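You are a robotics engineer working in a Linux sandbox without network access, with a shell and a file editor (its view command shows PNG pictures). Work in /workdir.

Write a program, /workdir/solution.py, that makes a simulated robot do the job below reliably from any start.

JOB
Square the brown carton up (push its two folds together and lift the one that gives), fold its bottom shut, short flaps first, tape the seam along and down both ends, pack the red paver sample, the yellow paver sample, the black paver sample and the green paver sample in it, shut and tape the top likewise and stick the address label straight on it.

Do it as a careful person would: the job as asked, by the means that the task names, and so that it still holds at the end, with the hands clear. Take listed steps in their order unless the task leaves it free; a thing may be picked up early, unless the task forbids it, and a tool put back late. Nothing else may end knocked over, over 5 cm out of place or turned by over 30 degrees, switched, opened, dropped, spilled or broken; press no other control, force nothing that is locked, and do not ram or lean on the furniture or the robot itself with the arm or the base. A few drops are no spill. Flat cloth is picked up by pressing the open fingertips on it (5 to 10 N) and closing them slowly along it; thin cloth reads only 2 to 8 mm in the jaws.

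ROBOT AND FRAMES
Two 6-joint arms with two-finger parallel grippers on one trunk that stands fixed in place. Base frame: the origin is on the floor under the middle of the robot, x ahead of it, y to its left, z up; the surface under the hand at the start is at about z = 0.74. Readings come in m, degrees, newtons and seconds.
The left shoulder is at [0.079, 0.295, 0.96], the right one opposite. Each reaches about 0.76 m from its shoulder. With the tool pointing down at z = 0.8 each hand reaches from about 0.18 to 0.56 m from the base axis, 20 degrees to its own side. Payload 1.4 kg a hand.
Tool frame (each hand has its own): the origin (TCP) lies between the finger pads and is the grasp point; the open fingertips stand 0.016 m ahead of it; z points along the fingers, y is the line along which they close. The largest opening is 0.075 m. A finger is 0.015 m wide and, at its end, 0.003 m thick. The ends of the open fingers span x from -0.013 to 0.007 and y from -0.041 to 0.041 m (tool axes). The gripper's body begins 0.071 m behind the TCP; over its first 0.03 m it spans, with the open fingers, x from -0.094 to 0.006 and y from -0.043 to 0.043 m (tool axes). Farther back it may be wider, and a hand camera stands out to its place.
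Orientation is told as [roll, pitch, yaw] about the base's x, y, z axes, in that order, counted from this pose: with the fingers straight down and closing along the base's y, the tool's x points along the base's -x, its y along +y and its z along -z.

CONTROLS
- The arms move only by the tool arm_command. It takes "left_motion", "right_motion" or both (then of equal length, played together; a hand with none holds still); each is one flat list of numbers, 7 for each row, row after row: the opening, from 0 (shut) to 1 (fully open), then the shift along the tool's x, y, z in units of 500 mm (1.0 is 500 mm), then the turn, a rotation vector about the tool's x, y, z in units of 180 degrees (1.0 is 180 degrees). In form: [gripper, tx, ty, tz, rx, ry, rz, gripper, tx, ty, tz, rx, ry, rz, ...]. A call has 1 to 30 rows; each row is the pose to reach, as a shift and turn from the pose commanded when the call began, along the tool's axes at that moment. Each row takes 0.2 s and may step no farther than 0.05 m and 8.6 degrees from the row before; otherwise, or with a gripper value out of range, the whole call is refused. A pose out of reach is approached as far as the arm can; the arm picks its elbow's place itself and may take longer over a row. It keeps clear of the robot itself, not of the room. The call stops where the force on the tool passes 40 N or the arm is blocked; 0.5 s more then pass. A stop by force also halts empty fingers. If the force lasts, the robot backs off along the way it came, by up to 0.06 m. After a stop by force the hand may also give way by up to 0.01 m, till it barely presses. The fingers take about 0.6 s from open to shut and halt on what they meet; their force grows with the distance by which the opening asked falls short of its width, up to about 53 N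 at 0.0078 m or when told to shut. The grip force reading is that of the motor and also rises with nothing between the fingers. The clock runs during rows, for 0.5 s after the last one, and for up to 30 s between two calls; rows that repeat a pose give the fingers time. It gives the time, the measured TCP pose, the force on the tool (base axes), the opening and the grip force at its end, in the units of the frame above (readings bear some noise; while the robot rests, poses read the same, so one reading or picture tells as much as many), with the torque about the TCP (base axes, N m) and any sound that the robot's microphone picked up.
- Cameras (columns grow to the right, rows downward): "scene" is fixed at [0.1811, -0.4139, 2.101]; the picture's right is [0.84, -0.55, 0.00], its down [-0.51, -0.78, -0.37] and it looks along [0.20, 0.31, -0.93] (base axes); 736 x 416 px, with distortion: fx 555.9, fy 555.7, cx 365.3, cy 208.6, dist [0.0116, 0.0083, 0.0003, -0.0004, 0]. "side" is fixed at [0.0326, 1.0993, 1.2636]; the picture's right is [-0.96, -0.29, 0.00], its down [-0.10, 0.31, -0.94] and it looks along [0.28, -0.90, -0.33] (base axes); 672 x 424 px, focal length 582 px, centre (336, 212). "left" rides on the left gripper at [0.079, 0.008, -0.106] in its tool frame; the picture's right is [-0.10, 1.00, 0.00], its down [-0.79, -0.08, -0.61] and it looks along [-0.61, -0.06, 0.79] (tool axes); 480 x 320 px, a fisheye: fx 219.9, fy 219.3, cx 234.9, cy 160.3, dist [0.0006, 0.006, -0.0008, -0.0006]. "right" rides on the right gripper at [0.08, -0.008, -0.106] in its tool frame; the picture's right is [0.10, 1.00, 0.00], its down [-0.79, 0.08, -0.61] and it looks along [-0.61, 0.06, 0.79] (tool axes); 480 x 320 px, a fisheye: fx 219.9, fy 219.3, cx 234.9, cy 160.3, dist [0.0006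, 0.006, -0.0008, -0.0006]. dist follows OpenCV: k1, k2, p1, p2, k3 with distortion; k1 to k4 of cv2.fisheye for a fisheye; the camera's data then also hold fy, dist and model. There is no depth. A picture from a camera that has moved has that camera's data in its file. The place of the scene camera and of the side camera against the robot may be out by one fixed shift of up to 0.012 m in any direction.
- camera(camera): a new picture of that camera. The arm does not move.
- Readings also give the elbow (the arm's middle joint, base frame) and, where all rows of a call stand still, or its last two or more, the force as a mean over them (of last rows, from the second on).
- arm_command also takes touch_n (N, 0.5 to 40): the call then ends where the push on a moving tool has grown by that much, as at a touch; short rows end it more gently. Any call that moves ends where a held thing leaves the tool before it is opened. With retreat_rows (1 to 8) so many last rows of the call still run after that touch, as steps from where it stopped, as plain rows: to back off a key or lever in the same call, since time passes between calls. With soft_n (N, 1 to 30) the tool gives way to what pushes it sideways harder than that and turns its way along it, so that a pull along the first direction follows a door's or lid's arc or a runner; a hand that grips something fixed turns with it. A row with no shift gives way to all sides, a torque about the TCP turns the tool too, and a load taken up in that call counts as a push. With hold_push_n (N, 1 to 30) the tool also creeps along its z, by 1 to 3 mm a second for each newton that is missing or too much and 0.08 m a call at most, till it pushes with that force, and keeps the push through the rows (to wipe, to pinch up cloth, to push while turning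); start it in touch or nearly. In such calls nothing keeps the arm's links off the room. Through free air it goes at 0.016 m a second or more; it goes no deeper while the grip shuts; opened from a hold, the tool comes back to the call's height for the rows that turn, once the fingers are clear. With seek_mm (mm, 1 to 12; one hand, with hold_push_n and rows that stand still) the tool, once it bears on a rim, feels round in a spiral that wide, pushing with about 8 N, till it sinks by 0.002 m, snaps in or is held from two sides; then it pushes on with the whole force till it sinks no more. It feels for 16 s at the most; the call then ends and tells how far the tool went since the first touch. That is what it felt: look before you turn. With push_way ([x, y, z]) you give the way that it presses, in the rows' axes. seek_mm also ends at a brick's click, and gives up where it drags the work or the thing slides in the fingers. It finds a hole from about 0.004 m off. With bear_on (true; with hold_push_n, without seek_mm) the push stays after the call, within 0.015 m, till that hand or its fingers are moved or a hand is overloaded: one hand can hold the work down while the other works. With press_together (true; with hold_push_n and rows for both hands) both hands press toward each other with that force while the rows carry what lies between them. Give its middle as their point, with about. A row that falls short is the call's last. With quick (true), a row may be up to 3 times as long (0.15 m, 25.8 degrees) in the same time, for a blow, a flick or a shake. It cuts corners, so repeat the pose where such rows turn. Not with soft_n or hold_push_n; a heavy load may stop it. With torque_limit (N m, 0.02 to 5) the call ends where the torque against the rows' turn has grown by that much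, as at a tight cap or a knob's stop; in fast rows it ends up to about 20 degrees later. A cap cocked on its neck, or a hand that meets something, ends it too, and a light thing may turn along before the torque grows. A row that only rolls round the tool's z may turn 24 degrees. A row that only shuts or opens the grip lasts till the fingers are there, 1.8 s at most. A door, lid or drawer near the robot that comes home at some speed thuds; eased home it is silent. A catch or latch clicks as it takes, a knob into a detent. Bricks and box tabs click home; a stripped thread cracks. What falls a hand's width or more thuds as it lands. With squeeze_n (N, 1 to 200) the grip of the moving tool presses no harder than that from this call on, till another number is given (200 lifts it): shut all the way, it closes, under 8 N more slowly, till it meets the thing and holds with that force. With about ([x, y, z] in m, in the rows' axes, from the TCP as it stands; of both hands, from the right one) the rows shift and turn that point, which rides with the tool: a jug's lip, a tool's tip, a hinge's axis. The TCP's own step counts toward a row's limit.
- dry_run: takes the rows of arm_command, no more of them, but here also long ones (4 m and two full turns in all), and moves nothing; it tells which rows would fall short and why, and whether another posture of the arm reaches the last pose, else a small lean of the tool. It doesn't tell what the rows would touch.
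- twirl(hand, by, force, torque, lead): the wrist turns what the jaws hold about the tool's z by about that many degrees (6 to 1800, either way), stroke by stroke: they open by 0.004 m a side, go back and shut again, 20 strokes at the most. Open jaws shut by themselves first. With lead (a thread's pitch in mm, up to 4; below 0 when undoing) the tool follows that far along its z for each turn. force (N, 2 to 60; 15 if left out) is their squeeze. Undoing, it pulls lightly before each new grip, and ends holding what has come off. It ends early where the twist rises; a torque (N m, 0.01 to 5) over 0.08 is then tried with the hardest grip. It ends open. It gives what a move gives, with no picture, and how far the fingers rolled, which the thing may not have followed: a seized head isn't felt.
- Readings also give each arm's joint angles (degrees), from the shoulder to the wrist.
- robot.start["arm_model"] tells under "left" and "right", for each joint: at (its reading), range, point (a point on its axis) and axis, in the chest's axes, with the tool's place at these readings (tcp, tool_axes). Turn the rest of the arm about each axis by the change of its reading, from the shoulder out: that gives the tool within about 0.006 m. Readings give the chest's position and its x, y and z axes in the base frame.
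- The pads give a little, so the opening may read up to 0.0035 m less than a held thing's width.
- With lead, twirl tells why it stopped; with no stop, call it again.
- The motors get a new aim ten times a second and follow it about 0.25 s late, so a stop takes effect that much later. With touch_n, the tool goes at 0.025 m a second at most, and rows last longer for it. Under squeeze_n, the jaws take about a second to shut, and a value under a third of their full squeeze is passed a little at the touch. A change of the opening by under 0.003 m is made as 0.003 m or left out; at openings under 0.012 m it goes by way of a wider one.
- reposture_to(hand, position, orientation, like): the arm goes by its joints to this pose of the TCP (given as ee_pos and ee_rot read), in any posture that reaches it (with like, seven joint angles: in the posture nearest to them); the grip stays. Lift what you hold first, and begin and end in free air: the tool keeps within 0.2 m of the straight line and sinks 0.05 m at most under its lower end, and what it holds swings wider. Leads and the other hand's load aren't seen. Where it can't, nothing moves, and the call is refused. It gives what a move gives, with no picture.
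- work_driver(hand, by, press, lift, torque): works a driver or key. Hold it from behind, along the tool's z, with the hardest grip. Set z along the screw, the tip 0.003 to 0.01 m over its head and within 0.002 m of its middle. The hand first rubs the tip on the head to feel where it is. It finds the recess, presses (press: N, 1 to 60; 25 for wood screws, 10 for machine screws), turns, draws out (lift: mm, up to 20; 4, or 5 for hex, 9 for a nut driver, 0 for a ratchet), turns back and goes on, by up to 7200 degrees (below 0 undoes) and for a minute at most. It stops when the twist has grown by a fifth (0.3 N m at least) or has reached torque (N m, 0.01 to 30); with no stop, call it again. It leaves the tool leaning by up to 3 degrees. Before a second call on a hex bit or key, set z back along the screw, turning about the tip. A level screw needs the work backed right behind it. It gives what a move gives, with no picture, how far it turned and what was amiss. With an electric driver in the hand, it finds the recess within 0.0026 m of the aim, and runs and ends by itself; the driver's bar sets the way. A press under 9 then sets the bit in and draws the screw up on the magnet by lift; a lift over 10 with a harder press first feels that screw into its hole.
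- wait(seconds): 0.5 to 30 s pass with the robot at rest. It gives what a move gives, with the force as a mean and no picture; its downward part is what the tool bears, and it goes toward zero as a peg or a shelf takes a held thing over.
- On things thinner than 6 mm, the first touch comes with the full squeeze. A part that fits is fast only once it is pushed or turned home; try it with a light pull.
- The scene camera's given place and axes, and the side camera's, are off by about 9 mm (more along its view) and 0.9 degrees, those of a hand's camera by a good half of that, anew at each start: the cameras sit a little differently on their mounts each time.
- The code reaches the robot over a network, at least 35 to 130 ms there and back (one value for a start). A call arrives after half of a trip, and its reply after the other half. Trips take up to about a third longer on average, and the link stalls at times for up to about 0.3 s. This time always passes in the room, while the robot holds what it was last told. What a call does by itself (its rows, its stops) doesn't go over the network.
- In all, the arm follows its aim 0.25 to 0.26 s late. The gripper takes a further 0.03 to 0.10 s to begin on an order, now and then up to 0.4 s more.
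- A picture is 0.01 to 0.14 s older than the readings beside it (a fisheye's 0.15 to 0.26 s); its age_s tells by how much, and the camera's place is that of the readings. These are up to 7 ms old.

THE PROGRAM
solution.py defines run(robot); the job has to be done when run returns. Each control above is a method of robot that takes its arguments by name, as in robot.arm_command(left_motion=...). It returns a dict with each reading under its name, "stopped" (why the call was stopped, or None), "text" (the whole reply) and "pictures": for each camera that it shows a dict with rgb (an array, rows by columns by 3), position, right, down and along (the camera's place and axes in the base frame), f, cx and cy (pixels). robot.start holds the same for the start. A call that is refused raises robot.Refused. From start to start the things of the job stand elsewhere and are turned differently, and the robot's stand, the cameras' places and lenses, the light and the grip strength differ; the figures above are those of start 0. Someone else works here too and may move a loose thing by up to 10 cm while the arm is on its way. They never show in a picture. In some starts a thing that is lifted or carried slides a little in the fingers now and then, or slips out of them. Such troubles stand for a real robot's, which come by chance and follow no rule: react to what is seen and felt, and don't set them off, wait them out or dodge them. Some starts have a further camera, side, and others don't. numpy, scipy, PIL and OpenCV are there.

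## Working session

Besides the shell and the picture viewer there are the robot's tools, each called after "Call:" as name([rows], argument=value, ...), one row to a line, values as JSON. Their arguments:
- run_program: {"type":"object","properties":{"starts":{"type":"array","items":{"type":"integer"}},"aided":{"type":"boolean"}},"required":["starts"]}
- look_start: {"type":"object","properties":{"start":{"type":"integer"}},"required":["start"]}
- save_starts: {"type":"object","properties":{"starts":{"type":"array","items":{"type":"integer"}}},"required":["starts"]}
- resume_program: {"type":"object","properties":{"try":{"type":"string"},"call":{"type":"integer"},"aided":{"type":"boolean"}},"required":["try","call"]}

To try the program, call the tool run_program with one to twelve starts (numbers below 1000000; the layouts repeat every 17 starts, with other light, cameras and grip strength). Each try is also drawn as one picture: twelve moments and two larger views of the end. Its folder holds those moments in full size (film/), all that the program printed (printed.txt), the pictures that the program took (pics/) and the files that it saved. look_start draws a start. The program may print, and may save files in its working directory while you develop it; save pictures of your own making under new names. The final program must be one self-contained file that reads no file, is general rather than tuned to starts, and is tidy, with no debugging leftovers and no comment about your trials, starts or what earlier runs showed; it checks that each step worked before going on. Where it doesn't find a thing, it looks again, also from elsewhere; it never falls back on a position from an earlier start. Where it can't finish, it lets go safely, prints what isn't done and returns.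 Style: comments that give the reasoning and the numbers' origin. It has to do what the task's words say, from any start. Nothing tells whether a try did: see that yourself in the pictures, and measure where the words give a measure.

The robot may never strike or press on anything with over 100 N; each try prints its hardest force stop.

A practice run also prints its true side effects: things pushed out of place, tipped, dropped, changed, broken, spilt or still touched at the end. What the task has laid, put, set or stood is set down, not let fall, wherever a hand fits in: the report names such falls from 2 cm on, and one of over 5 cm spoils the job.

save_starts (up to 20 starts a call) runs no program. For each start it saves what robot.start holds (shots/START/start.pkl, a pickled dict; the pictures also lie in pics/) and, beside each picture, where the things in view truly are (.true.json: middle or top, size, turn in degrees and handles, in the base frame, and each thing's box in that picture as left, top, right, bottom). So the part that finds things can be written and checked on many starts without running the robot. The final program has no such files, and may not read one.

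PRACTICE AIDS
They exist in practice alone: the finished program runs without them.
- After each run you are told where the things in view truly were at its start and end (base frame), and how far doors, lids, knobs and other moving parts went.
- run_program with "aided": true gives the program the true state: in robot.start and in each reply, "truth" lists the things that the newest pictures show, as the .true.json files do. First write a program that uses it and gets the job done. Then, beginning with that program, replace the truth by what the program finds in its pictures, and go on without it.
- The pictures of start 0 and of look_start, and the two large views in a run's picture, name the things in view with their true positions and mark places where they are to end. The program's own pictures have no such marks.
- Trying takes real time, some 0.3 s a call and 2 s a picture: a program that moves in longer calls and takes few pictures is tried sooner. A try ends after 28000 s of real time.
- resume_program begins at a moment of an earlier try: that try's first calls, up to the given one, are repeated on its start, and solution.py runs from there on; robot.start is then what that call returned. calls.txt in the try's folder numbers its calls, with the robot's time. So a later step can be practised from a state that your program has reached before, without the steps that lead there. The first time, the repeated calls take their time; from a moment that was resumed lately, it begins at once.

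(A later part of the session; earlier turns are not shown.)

```bash
cd /workdir; sed -n 1,330p dev/job.py
```

```text
from see import *

PAVERS = ('red', 'yellow', 'black', 'green')
# Colour, shape and the turns at which to search for each loose thing.
THINGS = {'label': ('white', LABEL, range(-64, 65, 8)), 'carton': ('card', FLAT, range(-150, 30, 5)), 'gun': ('gun', GUN, range(-60, 100, 6)),
          **{name: (name, PAVER, range(0, 180, 12)) for name in PAVERS}}
LOOKOUTS = [vec(j, 0, 95, 85, 90, 0) for j in (-40, 0, 30)]
BOTTOM, TOP = 0.171, 0.098
ALL_UP = dict.fromkeys(SIDES, 0)
TIP_END = brick((-0.0105, 0.0045), (-0.003, 0.003), (0.016,)) - TIP

ROLLER = Pose((0, 0, 0.029))
GRIP_A = ROLLER @ Pose((-0.21, 0.033, -0.004), DOWN)
GRIP_B = ROLLER @ Pose((-0.178, 0.033, -0.004), rot(Y, -20) @ rot(Z, 180) @ DOWN)
GUN_UP = np.column_stack([-Z, X, -Y])


def block(T, x, y, z):
    low, high = np.transpose([x, y, z])
    return T @ Pose((low + high) / 2), (high - low) / 2


def outline(x, y):
    """A rectangle on the table as small balls."""
    return np.array([(a, b, 0.004, 0.0) for a in np.linspace(*x, 13) for b in np.linspace(*y, 9)])


def gap_to(balls, blocks):
    return min(from_block(balls, T, half).min() for T, half in blocks)


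def best(options, score):
    scores = [score(o) for o in options]
    return options[int(np.argmax(scores))], max(scores)


def fold_poses(F):
    """Hands at the two folds of the flat carton F, as functions of the way out from the fold, the height and the push."""
    def left(out, up=0.002, f=0):
        return pushing(F @ tip_at((-0.114 - out, 0, up), aim(0, 52, -90)), F.R @ vec(f, 0, -(2 + 0.1 * f) * (f > 0)), TIP)

    def right(out, up=0.003, f=0):
        return pushing(F @ tip_at((0.265 + out, 0, up), aim(90, 68)), F.R @ vec(-f, 0, 0), TIP)
    return left, right


def vee(F, corner, f=0, out=0.0, up=0.0):
    """Open jaws astride the carton's upper right edge, the tube being opened to that corner angle."""
    R, a = rot(Y, 18) @ aim(90, 68), np.radians(corner)
    edge = vec(0.113 + 0.15 * np.cos(a) + out, 0, 0.008 + 0.15 * np.sin(a) + up)
    finger = min((R @ vec(-0.003, y, 0.015) for y in (-0.031, 0.031)), key=lambda p: p[0])
    return pushing(F @ Pose(edge - 0.06 * X - finger, R), F.R @ vec(-1.5 * (f > 0), 0, -f), TIP)


def tipping(start, end, tilt, pitch, bend=None, lift=0.0):
    """Hand on the upper bottom flap while the tube goes over from lying at start to standing at end."""
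    a = np.radians(tilt)
    middle = start.toward(end, tilt / 90).shifted(0, 0, 0.077 * np.cos(a) + 0.123 * np.sin(a) + lift)
    flap = rot(X, -(pitch - tilt if bend is None else bend)) @ vec(0, -0.055, 0)
    return middle @ Pose(rot(X, -tilt) @ (vec(-0.035, -0.048, 0.075) + flap), rot(X, -pitch) @ rot(Z, -50) @ aim(90, 0, 90))


TIPPING = ((15, 42, 0), (30, 55, 0.005), (45, 66, 0.01), (60, 77, 0.01), (75, 88, 0.015), (90, 97, 0.025), (90, 90, 0.006))


def on_edge(arm, F, spot, style, out=0.0, f=0.0):
    """Shut fingertips on the table at an edge of the flat carton; spot is (point, inward), style is aim() counted from the arm's heading."""
    p, n = F @ spot[0], F.R @ spot[1]
    d = p - arm.kin.base
    R = aim(np.degrees(np.arctan2(d[1], d[0])) + style[0], *style[1:])
    end = TIP_END @ R.T
    return pushing(tip_at(p - n * ((end @ n).max() + out) - Z * end[:, 2].min(), R), f * n - 1.5 * Z * (f > 0), TIP)


def in_box(B, side, y, z, tilt, dip):
    return B @ Pose((0.058, side * y, z), rot(X, side * tilt) @ aim(0, dip))


class Job:
    def __init__(self, robot):
        self.rig = Rig(robot)
        self.at, self.green, self.held = {}, {}, {}
        self.box, self.H, self.bulk = None, BOTTOM, None

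    # ---- Seeing ----

    def balls(self):
        return np.concatenate([np.c_[C[0], r] for C, r in (body_balls(a, a.q + a.bend(a.q) - a.offset) for a in self.rig.arms)])

    def look(self, *arms):
        return [prepare(self.rig.look(c), self.green[c], self.balls()) for c in ('scene', *(a.side for a in arms))]

    def views(self, arms):
        """Pictures from where the hands are, and then, for as long as more are wanted, from elsewhere."""
        yield self.look(*arms)
        for q in LOOKOUTS:
            for arm in self.rig.arms:
                if arm not in self.held:
                    self.travel(arm, arm.pose_of(q))
                    yield self.look(arm)
                    self.park(arm)

    def spot_in(self, pictures, name):
        kind, parts, turns = THINGS[name]
        skip = self.blocks_of('label')[:1] if name == 'black' else ()     # the feeder is as dark as that paver
        for anywhere in (False, True)[name not in self.at:]:
            guess = search(pictures, kind, parts, turns, skip) if anywhere else self.at[name]
            facing = sorted(pictures, key=lambda p: p.fisheye * np.linalg.norm(p.pose.inv() @ (guess @ parts[0].mean(0)) - 0.2 * Z))
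            T, _, share = fit(facing[:3], kind, lambda: parts, guess)
            if share > 0.7:
                self.at[name] = T
                return True
        return False

    def find(self, name, *arms):
        """Look where a loose thing lies now; true if that is about where it was thought to be."""
        before = self.at.get(name)
        for i, pictures in enumerate(self.views(arms)):
            if self.spot_in(pictures, name):
                return i == 0 and before is not None and (np.array(before.gap(self.at[name])) < (0.02, 12)).all()
        raise Failed('cannot find the %s' % name)

    def see_box(self, flaps, *arms, corner=None):
        """Bring the standing box's pose up to date; flaps tells the angles of those that are not shut."""
        extra = [(flaps.get('far', 0), 4), (corner or 90, 8 if corner else 0.1)]

        def shape(far, angle):
            return standing(self.H, {**flaps, 'far': far} if flaps else {}, angle)
        T, (_, angle), share = fit(self.look(*arms), 'card', shape, self.box, extra)
        if share < 0.85:
            raise Failed('the carton is not standing where it should')
        moved, self.box = self.box.gap(T)[0], T
        return angle if corner else moved

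    # ---- Moving about ----

    def blocks_of(self, name):
        T = self.at[name]
        if name == 'label':     # the feeder, and the label that stands out of it
            return [block(T, (-0.036, 0.088), (-0.061, 0.061), (0, 0.075)), block(T, (-0.057, 0), (-0.038, 0.038), (0.07, 0.077))]
        if name == 'gun':
            return [block(T, (-0.16, -0.05), (0.005, 0.115), (0, 0.058)), block(T, (-0.295, 0.012), (-0.012, 0.046), (0, 0.05))]
        points = THINGS[name][1][0]
        return [block(T, *np.transpose([points.min(0), points.max(0)]))]

    def blocks(self, *skip):
        out = [block(Pose(), (self.wall, self.wall + 0.3), (-0.9, 0.6), (0, TABLE + 0.2))]
        out += [b for name in self.at if name not in skip for b in self.blocks_of(name)]
        return out + ([block(self.box, *self.bulk)] if self.box and 'box' not in skip else [])

    def travel(self, arm, T, *then, v=0.1, skip=()):
        arm.bias = np.zeros(6)
        if travel(self.rig, arm, T, self.blocks(*skip), *then, v=v):
            raise Failed('the %s hand ran into something' % arm.side)

    def park(self, arm):
        self.travel(arm, arm.pose_of(PARK))

    def box_size(self, height):
        self.bulk = ((-LONG - 0.003, LONG + 0.003), (-WIDE - 0.003, WIDE + 0.003), (0, height))

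    # ---- Taking stock ----

    def survey(self):
        rig = self.rig
        rig.park()
        for a in rig.arms:
            rig.resync(a)
        taken = [(rig.look('scene'), 'scene', self.balls())]
        for i in range(9):
            rig.move({a: a.swing(a.pose_of(vec(*SURVEY[a.side][i]))) for a in rig.arms})
            taken += [(rig.look(a.side), a.side, self.balls()) for a in rig.arms]
        rig.park()
        shots = {c: [p for p, camera, _ in taken if camera == c] for c in ('scene', 'left', 'right')}
        if calibrate(rig, shots['scene'][0], {a: shots[a.side] for a in rig.arms}) < 3:
            raise Failed('the hand cameras cannot be matched with the scene camera')
        self.green = {c: table_green(pictures) for c, pictures in shots.items()}
        pictures = [prepare(p, self.green[camera], balls) for p, camera, balls in taken]
        self.edge, self.wall = table_limits(pictures[0])
        for name in THINGS:
            if not self.spot_in([pictures[0]] + (shots['right'] if name == 'gun' else []), name):
                self.find(name)
        self.gun_home = self.at['gun']

    def choose_places(self):
        """Where the box is to stand, and where the flat carton is to lie to be opened."""
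        L, R = self.rig.arms
        fixed = self.blocks('carton', 'gun', *PAVERS)
        body = outline((-LONG, LONG), (-WIDE, WIDE)) + (0, 0, 0.07, 0)

        def standing_room(B):
            packing = [in_box(B, s, 0.036, 0.04, 16, 52) for s in (-1, 1)] + [in_box(B, 1, 0, 0.225, 0, 46)]
            return (min(gap_to(placed(B, body), fixed) / 0.06, (B.p[0] - self.edge - 0.085) / 0.04, ease(L, packing, [], 12))
                    - 3 * np.linalg.norm(B.p[:2] - (0.41, -0.08)))
        self.spot = best([on_table(x, y, -52) for x in np.arange(0.36, 0.47, 0.01) for y in np.arange(-0.2, -0.04, 0.01)], standing_room)[0]
        # Bent over, the tube leans 0.08 m beyond its left fold.
        leaning = outline((-0.19, 0.26), (-0.124, 0.124)) + (0, 0, 0.07, 0)

        def opening_room(F):
            room = min(gap_to(placed(F, leaning), fixed) / 0.02, ((F @ (0.26 * X))[0] - self.edge) / 0.08, ((F @ (-0.11 * X))[0] - self.edge) / 0.05)
            if room < 0.2:
                return room - 9
            left, right = fold_poses(F)
            lifting = [tipping(F, self.spot, *pose) for pose in ((0, 30, 0), (0, 30), (45, 66))]
            return (min(room, ease(L, [left(0.025), left(0)] + lifting, fixed), ease(R, [right(0), vee(F, 40), vee(F, 148)], fixed))
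                    - 1.5 * F.gap(self.at['carton'])[0] - abs(yaw_of(F) + 78) / 150)
        self.flat_spot = best([on_table(x, y, yaw) for x in np.arange(0.33, 0.48, 0.02) for y in np.arange(-0.21, -0.06, 0.02) for yaw in (-90, -80, -70, -60)], opening_room)[0]

    def carton_way(self):
        """Poses of the flat carton from where it lies to its spot: sliding first, turning first or both at once, whichever has more room."""
        middle = Pose((0.075, 0, 0))
        a, b = self.at['carton'] @ middle, self.flat_spot @ middle
        fixed, sheet = self.blocks('carton', 'gun', *PAVERS), outline((-0.11, 0.26), (-0.124, 0.124))
        vias = [a.toward(b, 0.5), Pose(b.p, a.R), Pose(a.p, b.R), Pose(b.p - 0.03 * X, a.R)]
        ways = [[T @ middle.inv() for T in [a] + through(a, (via, b), 0.1, 30)] for via in vias]
        return best(ways, lambda way: sum(min(gap_to(placed(F, sheet), fixed) - 0.015, 0) for F in way[1:]) - 1e-4 * len(way))[0]

    # ---- Picking and placing ----

    def take(self, arm, name, choose):
        """Pick a thing up; choose() gives the grip in the thing's frame and the opening. Returns the grip."""
        rig = self.rig
        width, mass, middle, balls = ((0.022, 0.4, vec(-0.12, 0.045, 0.029), placed(ROLLER, GUN_BALLS)) if name == 'gun' else
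                                      (0.045, 0.27, 0.0175 * Z, np.array([(x, 0, 0.0175, 0.03) for x in (-0.02, 0.02)])))
        for _ in range(5):
            grip, arm.opening = choose()
            self.travel(arm, (self.at[name] @ grip).shifted(0, 0, 0.06))
            if not self.find(name, arm):
                continue
            T = self.at[name] @ grip
            rig.go(arm, T.shifted(0, 0, 0.045), v=0.1)
            rig.trim(arm)
            rig.go(arm, T, v=0.08)
            if arm.at.p[2] - T.p[2] < 0.012:
                rig.trim(arm)
                rig.grip(arm, 0, rows=4)
                if abs(arm.width - width) < 0.004:
                    arm.load, arm.carried, arm.bias = (mass, grip.inv() @ middle), placed(grip.inv(), balls), np.zeros(6)
                    self.held[arm] = name, grip, width, self.at.pop(name)
                    rig.go(arm, T.shifted(0, 0, 0.06), v=0.1)
                    if self.holds(arm):
                        return grip
            self.release(arm, 1.0)
            rig.go(arm, T.shifted(0, 0, 0.08), v=0.1)
            self.find(name, arm)
        raise Failed('cannot get hold of the %s' % name)

    def holds(self, arm):
        return abs(arm.width - self.held[arm][2]) < 0.008

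    def release(self, arm, opening):
        if arm in self.held:
            name, _, _, self.at[name] = self.held[arm][0], *self.held.pop(arm)[1:]
        arm.load, arm.carried, arm.bias = (0.0, 0 * Z), np.zeros((0, 4)), np.zeros(6)
        self.rig.grip(arm, opening, rows=4)

    def put(self, arm, place):
        name, grip = self.held[arm][:2]
        T = place @ grip
        self.travel(arm, T.shifted(0, 0, 0.055))
        self.rig.trim(arm)
        self.rig.go(arm, T.shifted(0, 0, -0.002), v=0.06)
        self.release(arm, 0.7 if name == 'gun' else 0.85)
        self.at[name] = place
        self.rig.go(arm, T.shifted(0, 0, 0.07), v=0.12)
        self.find(name, arm)

    def paver_grip(self, arm, name, dips, P=None):
        """The easiest grip across a paver, its opening and how easy it is."""
        P, blocks, before = P or self.at[name], self.blocks(name), arm.opening

        def easy(option):
            azimuth, dip, arm.opening = option
            T = P @ Pose((0, 0, 0.0255), aim(azimuth, dip))
            return ease(arm, [T, T.shifted(0, 0, 0.06)], blocks, 12, 0.008) - dip / 500 + arm.opening / 2 - 0.45
        (azimuth, dip, opening), score = best([(a, d, o) for a in (0, 180) for d in dips for o in (0.9, 0.76)], easy)
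        arm.opening = before
        return Pose((0, 0, 0.0255), aim(azimuth, dip)), opening, score

    def move_paver(self, name, keep_out):
        """Put a paver where it is out of the way and easy for the left hand; the right one fetches what the left cannot."""
        L, R = self.rig.arms
        dips = (46, 52, 60, 70, 80, 90)
        arm, score = best([L, R], lambda a: self.paver_grip(a, name, dips)[2] + 0.3 * (a is L))
        if score < 0:
            raise Failed('no hand can reach the %s paver' % name)
        scene = self.look()[0]
        other = scene.free * (1 - likeness(scene, 'table')) * (1 - likeness(scene, THINGS[name][0]))
        others = self.blocks(name)
        grip = self.take(arm, name, lambda: self.paver_grip(arm, name, dips)[:2])
        foot = outline((-0.0375, 0.0375), (-0.0225, 0.0225))

        def fits(P):
            balls = placed(P, foot)
            room = min(gap_to(balls, others) / 0.035, (balls[:, 0].min() - self.edge) / 0.015, 1)
            if room < 0.3:
                return room - 9
            bare = 1 - 4 * scene.sample(other, placed(P, foot * (1.5, 2, 0, 1))[None, :, :3]).mean() - max(P.p[1] - 0.36, 0) * 30
            aside = min(between(balls, keep_out) / 0.02, 1) if len(keep_out) else 1
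            reach = min(ease(arm, [P @ grip], others, 12, 0.008), max(ease(L, [P @ Pose(grip.p, aim(azimuth, 55))], others, 12, 0.008) for azimuth in (0, 180)))
            return min(room, bare, reach) + 0.5 * aside - np.linalg.norm(P.p[:2] - (0.4, 0.25))
        carried, opening, arm.carried, arm.opening = arm.carried, arm.opening, np.zeros((0, 4)), 0.85
        heading = yaw_of(Pose(R=grip.R @ DOWN))
        place = best([on_table(x, y, yaw - heading) for x in np.arange(0.24, 0.61, 0.02) for y in np.arange(0.0, 0.39, 0.02) for yaw in (-35, 0, 35)], fits)[0]
        arm.carried, arm.opening = carried, opening
        self.put(arm, place)
        if arm is R:
            self.park(R)

    def make_room(self):
        """Clear the pavers off the carton's way, and lay the gun aside, turned as the grip for taping needs it."""
        L, R = self.rig.arms
        self.choose_places()
        way = self.carton_way()
        # The sheet itself, the left hand's place at the fold, and the box with its drift.
        keep_out = np.concatenate([placed(F, np.r_[outline((-0.11, 0.26), (-0.124, 0.124)) + (0, 0, 0, 0.012), [(-0.15, 0, 0, 0.04)]]) for F in way]
                                  + [placed(self.flat_spot, np.array([(-0.17, y, 0, 0.04) for y in (-0.07, 0, 0.07)])), placed(self.spot, outline((-LONG, LONG), (-WIDE, WIDE)) + (0, 0, 0, 0.04))])
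        for _ in range(7):
            name, depth = best(PAVERS, lambda n: -gap_to(keep_out, self.blocks_of(n)))
            if depth < 0:
                break
            self.move_paver(name, keep_out)
        self.park(L)
        sheets = np.concatenate([placed(F, outline((-0.11, 0.26), (-0.124, 0.124))) for F in way])
        y = min(-0.53, sheets[:, 1].min() - 0.085)
        self.gun_spot = on_table(min(0.44, self.wall - 0.19), y, 50) @ Pose((0.105, -0.06, 0))
        self.take(R, 'gun', lambda: (GRIP_A, 0.7))
        self.put(R, self.gun_spot)

    # ---- Squaring ----
```

```bash
cd /workdir; sed -n 331,800p dev/job.py
```

```text
    def slide_carton(self):
        """Carry the flat carton to its spot between two fingertips, at the folds or, where those are out of reach, at the flaps' edges."""
        rig, arms = self.rig, self.rig.arms
        pairs = [((-0.11 * X, X), (0.26 * X, -X))] + [((vec(s, 0.124, 0), -Y), (vec(s, -0.124, 0), Y)) for s in (0.075, 0.0)]
        styles = [(a, d, r) for a in (-60, -30, 0, 30, 60) for d in (48, 60, 75) for r in (-90, -45, 0, 45, 90)]
        for a in arms:
            a.opening = 0
        for _ in range(7):
            self.find('carton')
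            d, turn = self.at['carton'].gap(self.flat_spot)
            if d < 0.015 and turn < 5:
                return
            way, blocks = self.carton_way(), self.blocks('carton')

            def stride(arm, spot, style):
                """How many poses of the way the hand can follow, plus how easily; the tip's back corner is too slick to hold."""
                worst = ease(arm, [on_edge(arm, way[0], spot, style, 0.018).shifted(0, 0, z) for z in (0, 0.05)], blocks, 12, 0.012)
                for i, F in enumerate(way):
                    T = on_edge(arm, F, spot, style)
                    push = T.R.T @ F.R @ spot[1]
                    now = min(worst, ease(arm, [T], blocks, 12, 0.012), 1 + 4 * push[0], 1 + 4 * push[2], (T.p[0] - self.edge) / 0.02)
                    if now < 0.35:
                        return i + max(worst, 0) * 0.9
                    worst = now
                return len(way) + 0.9 * worst
            plans = [[(spot, *best(styles, lambda s: stride(a, spot, s))) for a, spot in zip(arms, pair)] for pair in pairs]
            plan, reach = best(plans, lambda p: min(p[0][2], p[1][2]) - 0.95 * (p is not plans[0]))
            way = way[:int(min(plan[0][2], plan[1][2]))]
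            if len(way) < 2:
                raise Failed('the hands cannot reach two edges of the flat carton')

            def hands(F, out=0.0, f=0.0, up=0.0):
                poses = [on_edge(a, F, spot, style, out, f) for a, (spot, style, _) in zip(arms, plan)]
                return [T.shifted(0, 0, up) for T in poses] if up else poses
            for a, T in zip(arms, hands(way[0], 0.018, up=0.05)):
                self.travel(a, T)
            if not self.find('carton', *arms) or self.at['carton'].gap(way[0])[0] > 0.008:
                continue
            rig.both(hands(way[0], 0.018), hands(way[0], 0.002), *[hands(F, 0, 5) for F in way], v=0.06, w=15)
            rig.both(hands(way[-1], 0.002), hands(way[-1], 0.018), hands(way[-1], 0.018, up=0.06), v=0.1)
            self.at['carton'] = way[-1]
        raise Failed('cannot slide the flat carton into reach')

    def square_up(self):
        """Push the folds together and lift the right one, then bend the tube well past square so that it stays open."""
        rig, (L, R) = self.rig, self.rig.arms
        for _ in range(4):
            self.slide_carton()
            F = self.at['carton']
            left, right = fold_poses(F)
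            self.travel(L, left(0.02, 0.06))
            self.travel(R, right(0.02, 0.06))
            if not self.find('carton', L, R):
                continue
            F = self.at['carton']
            left, right = fold_poses(F)

            def arc(corner, f=0):
                a = np.radians(corner)
                return right(-0.15 * (1 - np.cos(a)), 0.15 * np.sin(a) - 0.002, f)
            rig.both((left(0.02), right(0.02)), (left(0), right(0)), (left(0, f=3), right(0, f=3)), v=0.05)
            rig.both((left(0, f=8), right(0, 0.018, 8)), (left(0, f=24), right(0, 0.018, 24)), v=0.04)
            rig.both(*[(left(0, f=f), arc(a, f)) for a, f in ((5, 14), (15, 12), (20, 7), (30, 5), (50, 3), (70, 2), (90, 2))], v=0.05)
            rig.go(R, arc(70), arc(50), arc(35), arc(35).shifted(F.R @ vec(0.03, 0, 0.03)), arc(35).shifted(F.R @ vec(0.03, 0, 0.08)), v=0.1)
            T, (corner,), share = fit(self.look(R), 'card', lying, F, [(32, 15)])
            if corner > 15:
                break
            rig.go(L, left(0.02), left(0.02, 0.06), v=0.1)
        else:
            raise Failed('the carton does not open')
        R.opening = 0.8
        rig.go(R, vee(F, corner, 0, 0.02, 0.05), vee(F, corner, 0, 0.02, 0.004), *[vee(F, a, up=0.002) for a in np.linspace(corner, 88, 6)], vee(F, 92, 6), v=0.08)
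        rig.go(L, left(0.026, 0.004), left(0.156, 0.17))
        rig.go(R, *[vee(F, a, 3) for a in np.linspace(100, 148, 6)], v=0.07)
        rig.go(R, *[vee(F, a, 1) for a in (135, 120, 105)], vee(F, 92, up=0.003), vee(F, 88, 0, 0.02, 0.05), v=0.08)
        del self.at['carton']
        self.box, self.bulk = F, ((-0.115, 0.17), (-0.124, 0.124), (0, 0.155))
        self.park(R)

    def stand_up(self):
        """Take the upper bottom flap and tip the tube over onto its top flaps, so that the bottom is up."""
        rig, L = self.rig, self.rig.left
        for _ in range(3):
            self.box, (corner,), share = fit(self.look(L), 'card', lying, self.box, [(75, 10)])
            start = self.box.along(0.075 * np.cos(np.radians(corner)), 0, 0)
            self.corner = corner
            # The near wall stays put when the short flap squares the tube, so that is what goes to the spot.
            end = self.spot.turned(Z, 5).along(WIDE * np.cos(np.radians(corner)), 0, 0)
            T = tipping(start, end, 0, 30, 0, 0.008)
            L.opening = 0.8
            self.travel(L, T.along(0, 0, -0.06), T)
            L.opening = 0.3
            rig.go(L, tipping(start, end, 0, 30, 18), v=0.05)
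            L.opening = 0
            rig.go(L, tipping(start, end, 0, 30), v=0.03)
            if L.width > 0.0015:
                break
            rig.grip(L, 0.8)
            rig.go(L, T.along(0, 0, -0.08))
        else:
            raise Failed('cannot get hold of the bottom flap')
        rig.go(L, *[tipping(start, end, tilt, pitch, lift=lift) for tilt, pitch, lift in TIPPING], v=0.1)
        rig.grip(L, 0.4)
        rig.go(L, L.goal.along(0, 0, -0.03).shifted(0, 0, 0.05))
        self.box = end
        self.box_size(BOTTOM + FLAP)

    # ---- Shutting ----

    def on_box(self, T, force=0 * Z, point=TIP):
        return pushing(self.box @ T, self.box.R @ np.asarray(force, float), point)

    def at_flap(self, side, angle, radius, across, R, f=0, off=0.004, brace=0 * Z):
        T, inward = on_flap(side, angle, self.H, radius, across, R, off)
        return self.on_box(T, f * inward + brace)

    def fold_short_flaps(self):
        rig, (L, R), H, P, F = self.rig, self.rig.arms, self.H, self.on_box, self.at_flap
        corner = np.radians(self.see_box({**ALL_UP, 'far': -5 * (H == BOTTOM)}, L, corner=self.corner if H == BOTTOM else 88))
        self.box = self.box.along(-WIDE * np.cos(corner), WIDE * (1 - np.sin(corner)), 0)
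        L.opening, R.opening = 0.6, 0
        self.travel(L, P(pinch('near', 0, H, 0.11)), P(pinch('near', 0, H)))
        rig.grip(L, 0)
        if L.width < 0.0015:
            raise Failed('the left hand missed the near flap')
        push, hold, other = aim(120, 60, 25), aim(125, 57, 12), aim(20, 58, -75)
        self.travel(R, F('right', 0, 0.055, -0.04, push, off=0.04))
        rig.go(R, *[F('right', a, 0.055, -0.04, push, f) for a, f in ((0, 0), (15, 2), (30, 3), (45, 3), (60, 3), (70, 3))], v=0.06)
        rig.go(R, F('right', 45, 0.055, -0.04, push), F('right', 25, 0.06, -0.04, push, off=0.01), F('right', 25, 0.055, 0.035, hold, off=0.015), v=0.1)
        rig.go(R, *[F('right', a, r, 0.035, hold, f) for a, r, f in ((40, 0.05, 1), (60, 0.048, 3), (80, 0.045, 4), (103, 0.042, 6))], v=0.06)
        rig.grip(L, 0.3)
        rig.go(L, P(pinch('near', 0, H, 0.11)), v=0.12)
        L.opening = 0
        rig.go(L, F('left', 0, 0.11, -0.03, other, off=0.03), F('left', 0, 0.057, -0.02, other, off=0.025), v=0.12)
        self.see_box({**ALL_UP, 'right': 100})
        rig.both(*[(F('left', a, r, -0.02, other, f), F('right', 103, 0.042, 0.035, hold, 6, brace=-brace * X)) for a, r, f, brace in
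                   ((0, 0.057, 0, 0), (15, 0.057, 3, 2), (30, 0.055, 4, 2), (50, 0.052, 4, 1.5), (70, 0.048, 4, 0.5), (90, 0.044, 5, 0), (107, 0.042, 6, 0))], v=0.05)
        rig.go(L, *[F('left', a, 0.045, -0.02, other) for a in (80, 55)], F('left', 50, 0.045, -0.02, other).shifted(0, 0, 0.07), v=0.1)

    def fold_long_flaps(self):
        rig, (L, R), H, P, F = self.rig, self.rig.arms, self.H, self.on_box, self.at_flap
        hold = aim(125, 57, 12)
        L.opening = 0.45
        rig.go(L, P(fork(H, 0, 0.11)), v=0.12)
        self.see_box({**ALL_UP, 'right': 100, 'left': 55}, L)
        rig.both((P(fork(H, 0, 0.10)), F('right', 103, 0.042, 0.035, hold, 6)), (P(fork(H, 0, 0.055)), F('right', 103, 0.042, 0.035, hold, 6)), v=0.08)
        rig.grip(L, 0.17)
        rig.go(L, P(fork(H, 0, 0.02), -2 * Z), P(fork(H, 0), -5 * Z), v=0.05)
        if L.at.gap(L.goal)[0] > 0.02:
            raise Failed('the left short flap does not go down')
        rig.go(L, P(fork(H, 30), -6 * Z), w=15)
        if L.at.gap(L.goal)[0] > 0.025:
            raise Failed('the near flap jams')
        rig.go(R, F('right', 80, 0.045, 0.035, hold), F('right', 80, 0.045, 0.035, hold).shifted(0, 0, 0.10), v=0.12)
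        rig.go(L, P(fork(H, 48), -6 * Z), w=15)
        rig.go(R, P(on_near_flap(H, 0.085, -0.045)), P(on_near_flap(H, 0.055)), v=0.12)
        rig.go(R, P(on_near_flap(H, 0.025), -5 * Z), v=0.04)
        rig.grip(L, 0.25)
        rig.go(L, P(fork(H, 48, 0.022)), P(fork(H, 48, 0.037)).along(0, 0, -0.07), v=0.07)
        rig.go(R, P(on_near_flap(H, 0.012), -8 * Z), P(on_near_flap(H, -0.002, -0.03), -13 * Z), v=0.04)
        if R.at.p[2] - R.goal.p[2] > 0.015:
            raise Failed('the near flap does not go down')

        def far(angle, radius=0.05, f=0):
            return P(pinch('far', angle, H, radius), -f * Z, 0 * Z)
        L.opening = 0.7
        rig.go(L, L.goal.shifted(0, 0, 0.04), far(0, 0.12), v=0.12)
        self.see_box({'far': -3}, L)
        rig.go(L, far(0, 0.11), far(0), v=0.12)
        rig.grip(L, 0)
        if L.width < 0.0015:
            raise Failed('the left hand missed the far flap')
        rig.go(L, *[far(a, f=3) for a in (10, 30, 50, 70)], w=18)
        if L.at.gap(L.goal)[0] > 0.025:
            raise Failed('the far flap jams')
        rig.go(L, far(50), far(37))
        rig.grip(L, 0.3)
        rig.go(L, far(37, 0.11))
        L.opening = 0.6

        def astride(y, rise, sideways=0, f=0):
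            return P(straddle(H, y, rise), vec(0, -sideways, -f))
        rig.go(L, astride(0.022, 0.085), astride(0.022, 0.055), v=0.1)
        rig.go(L, astride(0.018, 0.042, 1.5, 2), astride(0.004, 0.025, 2.5, 6), astride(0, 0.01, 1, 9), astride(0, 0, 0, 12), v=0.04)
        rig.move({R: R.line(R.goal.along(0, 0, -0.08), v=0.1), L: L.line(astride(0, 0, 0, 17))})
        if abs(L.at.p[2] - L.goal.p[2]) > 0.015:
            raise Failed('the long flaps do not lie flat')
        self.box_size(H + 0.006)

    def shut(self):
        self.fold_short_flaps()
        self.fold_long_flaps()

    # ---- Taping ----

    def tape(self):
        rig, (L, R), H = self.rig, self.rig.arms, self.H
        grip = ROLLER.inv() @ self.take(R, 'gun', lambda: (GRIP_B, 0.7))

        def gun(x, z, lean, fx=0.0, fz=0.0):
            return self.on_box(Pose((x, 0, H + z), rot(Y, -lean) @ GUN_UP) @ grip, (fx, 0, fz), grip.inv().p)

        def lay(*poses):
            rig.heard = ''
            rig.go(R, *poses, v=0.04)
            return 'rip' in rig.heard
        self.travel(R, gun(0.165, -0.034, 3))
        self.see_box({}, R)
        rig.go(R, gun(0.145, -0.034, 3), v=0.05)
        rig.trim(R)
        laid = [lay(gun(0.127, -0.034, 3), gun(0.124, -0.034, 3, -5.5), gun(0.124, -0.01, 3, -5.5, 0.5))]
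        laid += [lay(gun(0.123, 0.002, 5, -4, 1), gun(0.12, 0.011, 8, -2, 0.5), gun(0.111, 0.015, 10, -1, -2), gun(0.1, 0.013, 15, -0.5, -7), gun(0.02, 0.013, 15, -0.5, -7))]
        rig.go(L, Pose(L.goal.p, L.goal.R), L.goal.along(0, 0, -0.05), v=0.08)
        if H == BOTTOM:     # the empty box would slide from the roller at the last wall
            L.opening = 0
            steady = tip_at((-0.088, 0.058, H + 0.005), aim(-45, 33, -60))
            self.travel(L, self.on_box(steady.shifted(0, 0, 0.03)), self.on_box(steady), self.on_box(steady, -14 * Z), v=0.05)
        else:
            self.travel(L, L.pose_of(LOOKOUTS[1]))
        laid += [lay(gun(0, 0.013, 20, -0.5, -6.5), gun(-0.1, 0.013, 42, -0.5, -6.5))]
        rig.go(R, gun(-0.108, 0.014, 44, 0, -1), gun(-0.132, 0.012, 47), gun(-0.134, -0.016, 48), v=0.04)
        laid += [lay(gun(-0.124, -0.016, 48, 2), gun(-0.122, -0.016, 48, 6), gun(-0.122, -0.04, 48, 6, -0.3))]
        rig.heard = ''
        rig.go(R, gun(-0.135, -0.04, 46), gun(-0.225, -0.03, 46), v=0.05)
        cut = 'snap' in rig.heard
        rig.go(R, gun(-0.225, 0.05, 40), v=0.1)
        if H == BOTTOM:
            rig.go(L, self.on_box(steady), self.on_box(steady).along(0, 0, -0.06), v=0.1)
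        self.put(R, self.gun_spot)
        self.taped = laid, cut

    # ---- Turning over ----

    def turn_over(self):
        """Between two fingertips below its centre of mass the box swings over by its own weight."""
        rig, (L, R) = self.rig, self.rig.arms

        def tips(B, z, out=0.0, f=0.0):
            return [pushing(B @ tip_at((s * (0.116 + out), 0.003, z), R3), B.R @ vec(-s * f, 0, 0), TIP) for s, R3 in ((-1, aim(12, 50, -95)), (1, aim(135, 40, 50)))]
        self.see_box({}, L)
        L.opening = R.opening = 0
        for arm, T in zip(rig.arms, tips(self.box, 0.093, 0.03)):
            self.travel(arm, T)
        B, end = self.box, self.spot
        rig.both(tips(B, 0.093, 0.015))
        rig.trim(L, R)
        rig.both(tips(B, 0.093, 0.002), tips(B, 0.093, 0, 8), v=0.04)
        rig.both(tips(B, 0.14, 0, 8), v=0.03)
        rig.call('wait', seconds=2)
        rig.both(tips(end, 0.14, 0, 8), v=0.06, w=15)
        rig.both(tips(end, 0.078, 0, 8), v=0.04)
        rig.both(tips(end, 0.078), tips(end, 0.08, 0.03), v=0.05)
        self.box, self.H = end, TOP
        self.box_size(TOP + FLAP)
        self.park(R)
        self.travel(L, in_box(end, 1, 0, 0.25, 0, 46).shifted(end.R @ vec(-0.1, 0, 0)))
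        self.see_box(ALL_UP, L)

    # ---- Packing ----

    def pack(self, name):
        rig, L = self.rig, self.rig.left
        layer, side = divmod(PAVERS.index(name), 2)
        side, dips = 1 - 2 * side, (52, 60, 68)
        self.find(name)
        for _ in range(3):
            if self.paver_grip(L, name, dips)[2] < 0.1:
                self.move_paver(name, placed(self.box, outline((-LONG, LONG), (-WIDE, WIDE)) + (0, 0, 0, 0.04)))
        grip = self.take(L, name, lambda: self.paver_grip(L, name, dips)[:2])
        held_dip = np.degrees(np.arcsin(-grip.R[2, 2]))
        dip = min(held_dip, 56)
        low = 0.036 + 0.035 * layer + 0.035 * np.sin(np.radians(held_dip - dip))

        def at(y, z, tilt=0, dip=dip):
            return in_box(self.box, side, y, z, tilt, dip)
        self.travel(L, at(0, 0.225, 0, 46))
        self.see_box(ALL_UP)
        rig.go(L, at(0, 0.215, 0, 46), v=0.08)
        rig.trim(L)
        rig.go(L, at(0, 0.17, 0, 50), at(0.005, 0.135, 3), at(0.036, low + 0.04, 16), v=0.08)
        rig.trim(L)
        rig.go(L, at(0.036, low, 16), v=0.05)
        self.release(L, 0.7)
        del self.at[name]
        rig.go(L, at(0.03, low + 0.04, 16), at(0.005, 0.135, 3), at(0, 0.17, 0, 50), at(0, 0.225, 0, 46), v=0.1)

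    # ---- The label ----

    def label(self):
        rig, (L, R), P = self.rig, self.rig.arms, self.on_box
        H = TOP + 0.002
        self.park(R)
        self.see_box({})
        L.opening = 0.4
        self.find('label')
        for _ in range(4):
            def at(x, up=0.0):
                return self.at['label'] @ tip_at((x, 0, 0.075 + up), aim(0, dip, roll))

            def easy(style):
                poses = [self.at['label'] @ tip_at((x, 0, z), aim(0, *style)) for x, z in ((-0.075, 0.085), (-0.038, 0.075))]
                return ease(L, poses, self.blocks('label'), 12, 0.012) - style[0] / 100 + style[1] / 1000
            dip, roll = best([(d, r) for d in (28, 36, 44, 52) for r in (90, -90)], easy)[0]
            self.travel(L, at(-0.08, 0.015))
            if self.find('label', L):
                break
        rig.go(L, at(-0.07, 0.003), v=0.05)
        rig.trim(L)
        rig.go(L, at(-0.038), v=0.05)
        rig.trim(L)
        rig.grip(L, 0, rows=5)
        rig.go(L, at(-0.038, 0.015), at(-0.05, 0.04), v=0.03)
        rig.go(L, at(-0.10, 0.10), v=0.06)
        L.carried = np.array([(0, 0, z, 0.04) for z in (0.04, 0.08)])

        def hanging(h):
            """The hand h over the top, so placed that the label's free end stays on its mark."""
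            return P(tip_at((0.058 - np.sqrt(0.097 ** 2 - min(h, 0.064) ** 2), 0.032, H + h), aim(0, 28, roll)))

        def dab(x, up=0.0, f=0.0):
            return P(tip_at((x, 0.028, H + 0.002 + up), aim(130, 55, 15)), -f * Z)
        self.travel(L, hanging(0.11))
        R.opening = 0
        self.travel(R, dab(0.11, 0.08))
        rig.go(L, hanging(0.075), v=0.06)
        rig.trim(L)
        rig.go(L, *[hanging(h) for h in (0.064, 0.055, 0.045, 0.03, 0.018, 0.006)], v=0.03)
        L.carried = np.zeros((0, 4))
        for x in (0.045, 0.015, -0.015, -0.045):
            rig.go(R, dab(x, 0.02), dab(x), dab(x, f=7), v=0.06)
            if x == 0.015:
                rig.grip(L, 0.12)
                rig.go(L, hanging(0.009).shifted(self.box.R @ vec(-0.035, 0, 0)), v=0.02)
                rig.go(L, L.goal.along(0, 0, -0.07).shifted(0, 0, 0.03))
            rig.go(R, dab(x), dab(x, 0.02), v=0.06)
        rig.go(R, dab(0.0, 0.08))

    def tidy(self):
        L, R = self.rig.arms
        self.park(L)
        self.take(R, 'gun', lambda: (GRIP_A, 0.7))
        self.put(R, self.gun_home)
        self.park(R)

    def steps(self):
        return [('look the table over', self.survey), ('make room', self.make_room), ('square the carton up', self.square_up),
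                ('stand it bottom up', self.stand_up), ('fold the bottom shut', self.shut), ('tape the bottom', self.tape),
                ('turn the carton upright', self.turn_over), *[('pack the %s paver' % name, lambda name=name: self.pack(name)) for name in PAVERS],
                ('fold the top shut', self.shut), ('tape the top', self.tape), ('stick the label on', self.label), ('put the tape gun back', self.tidy)]
```

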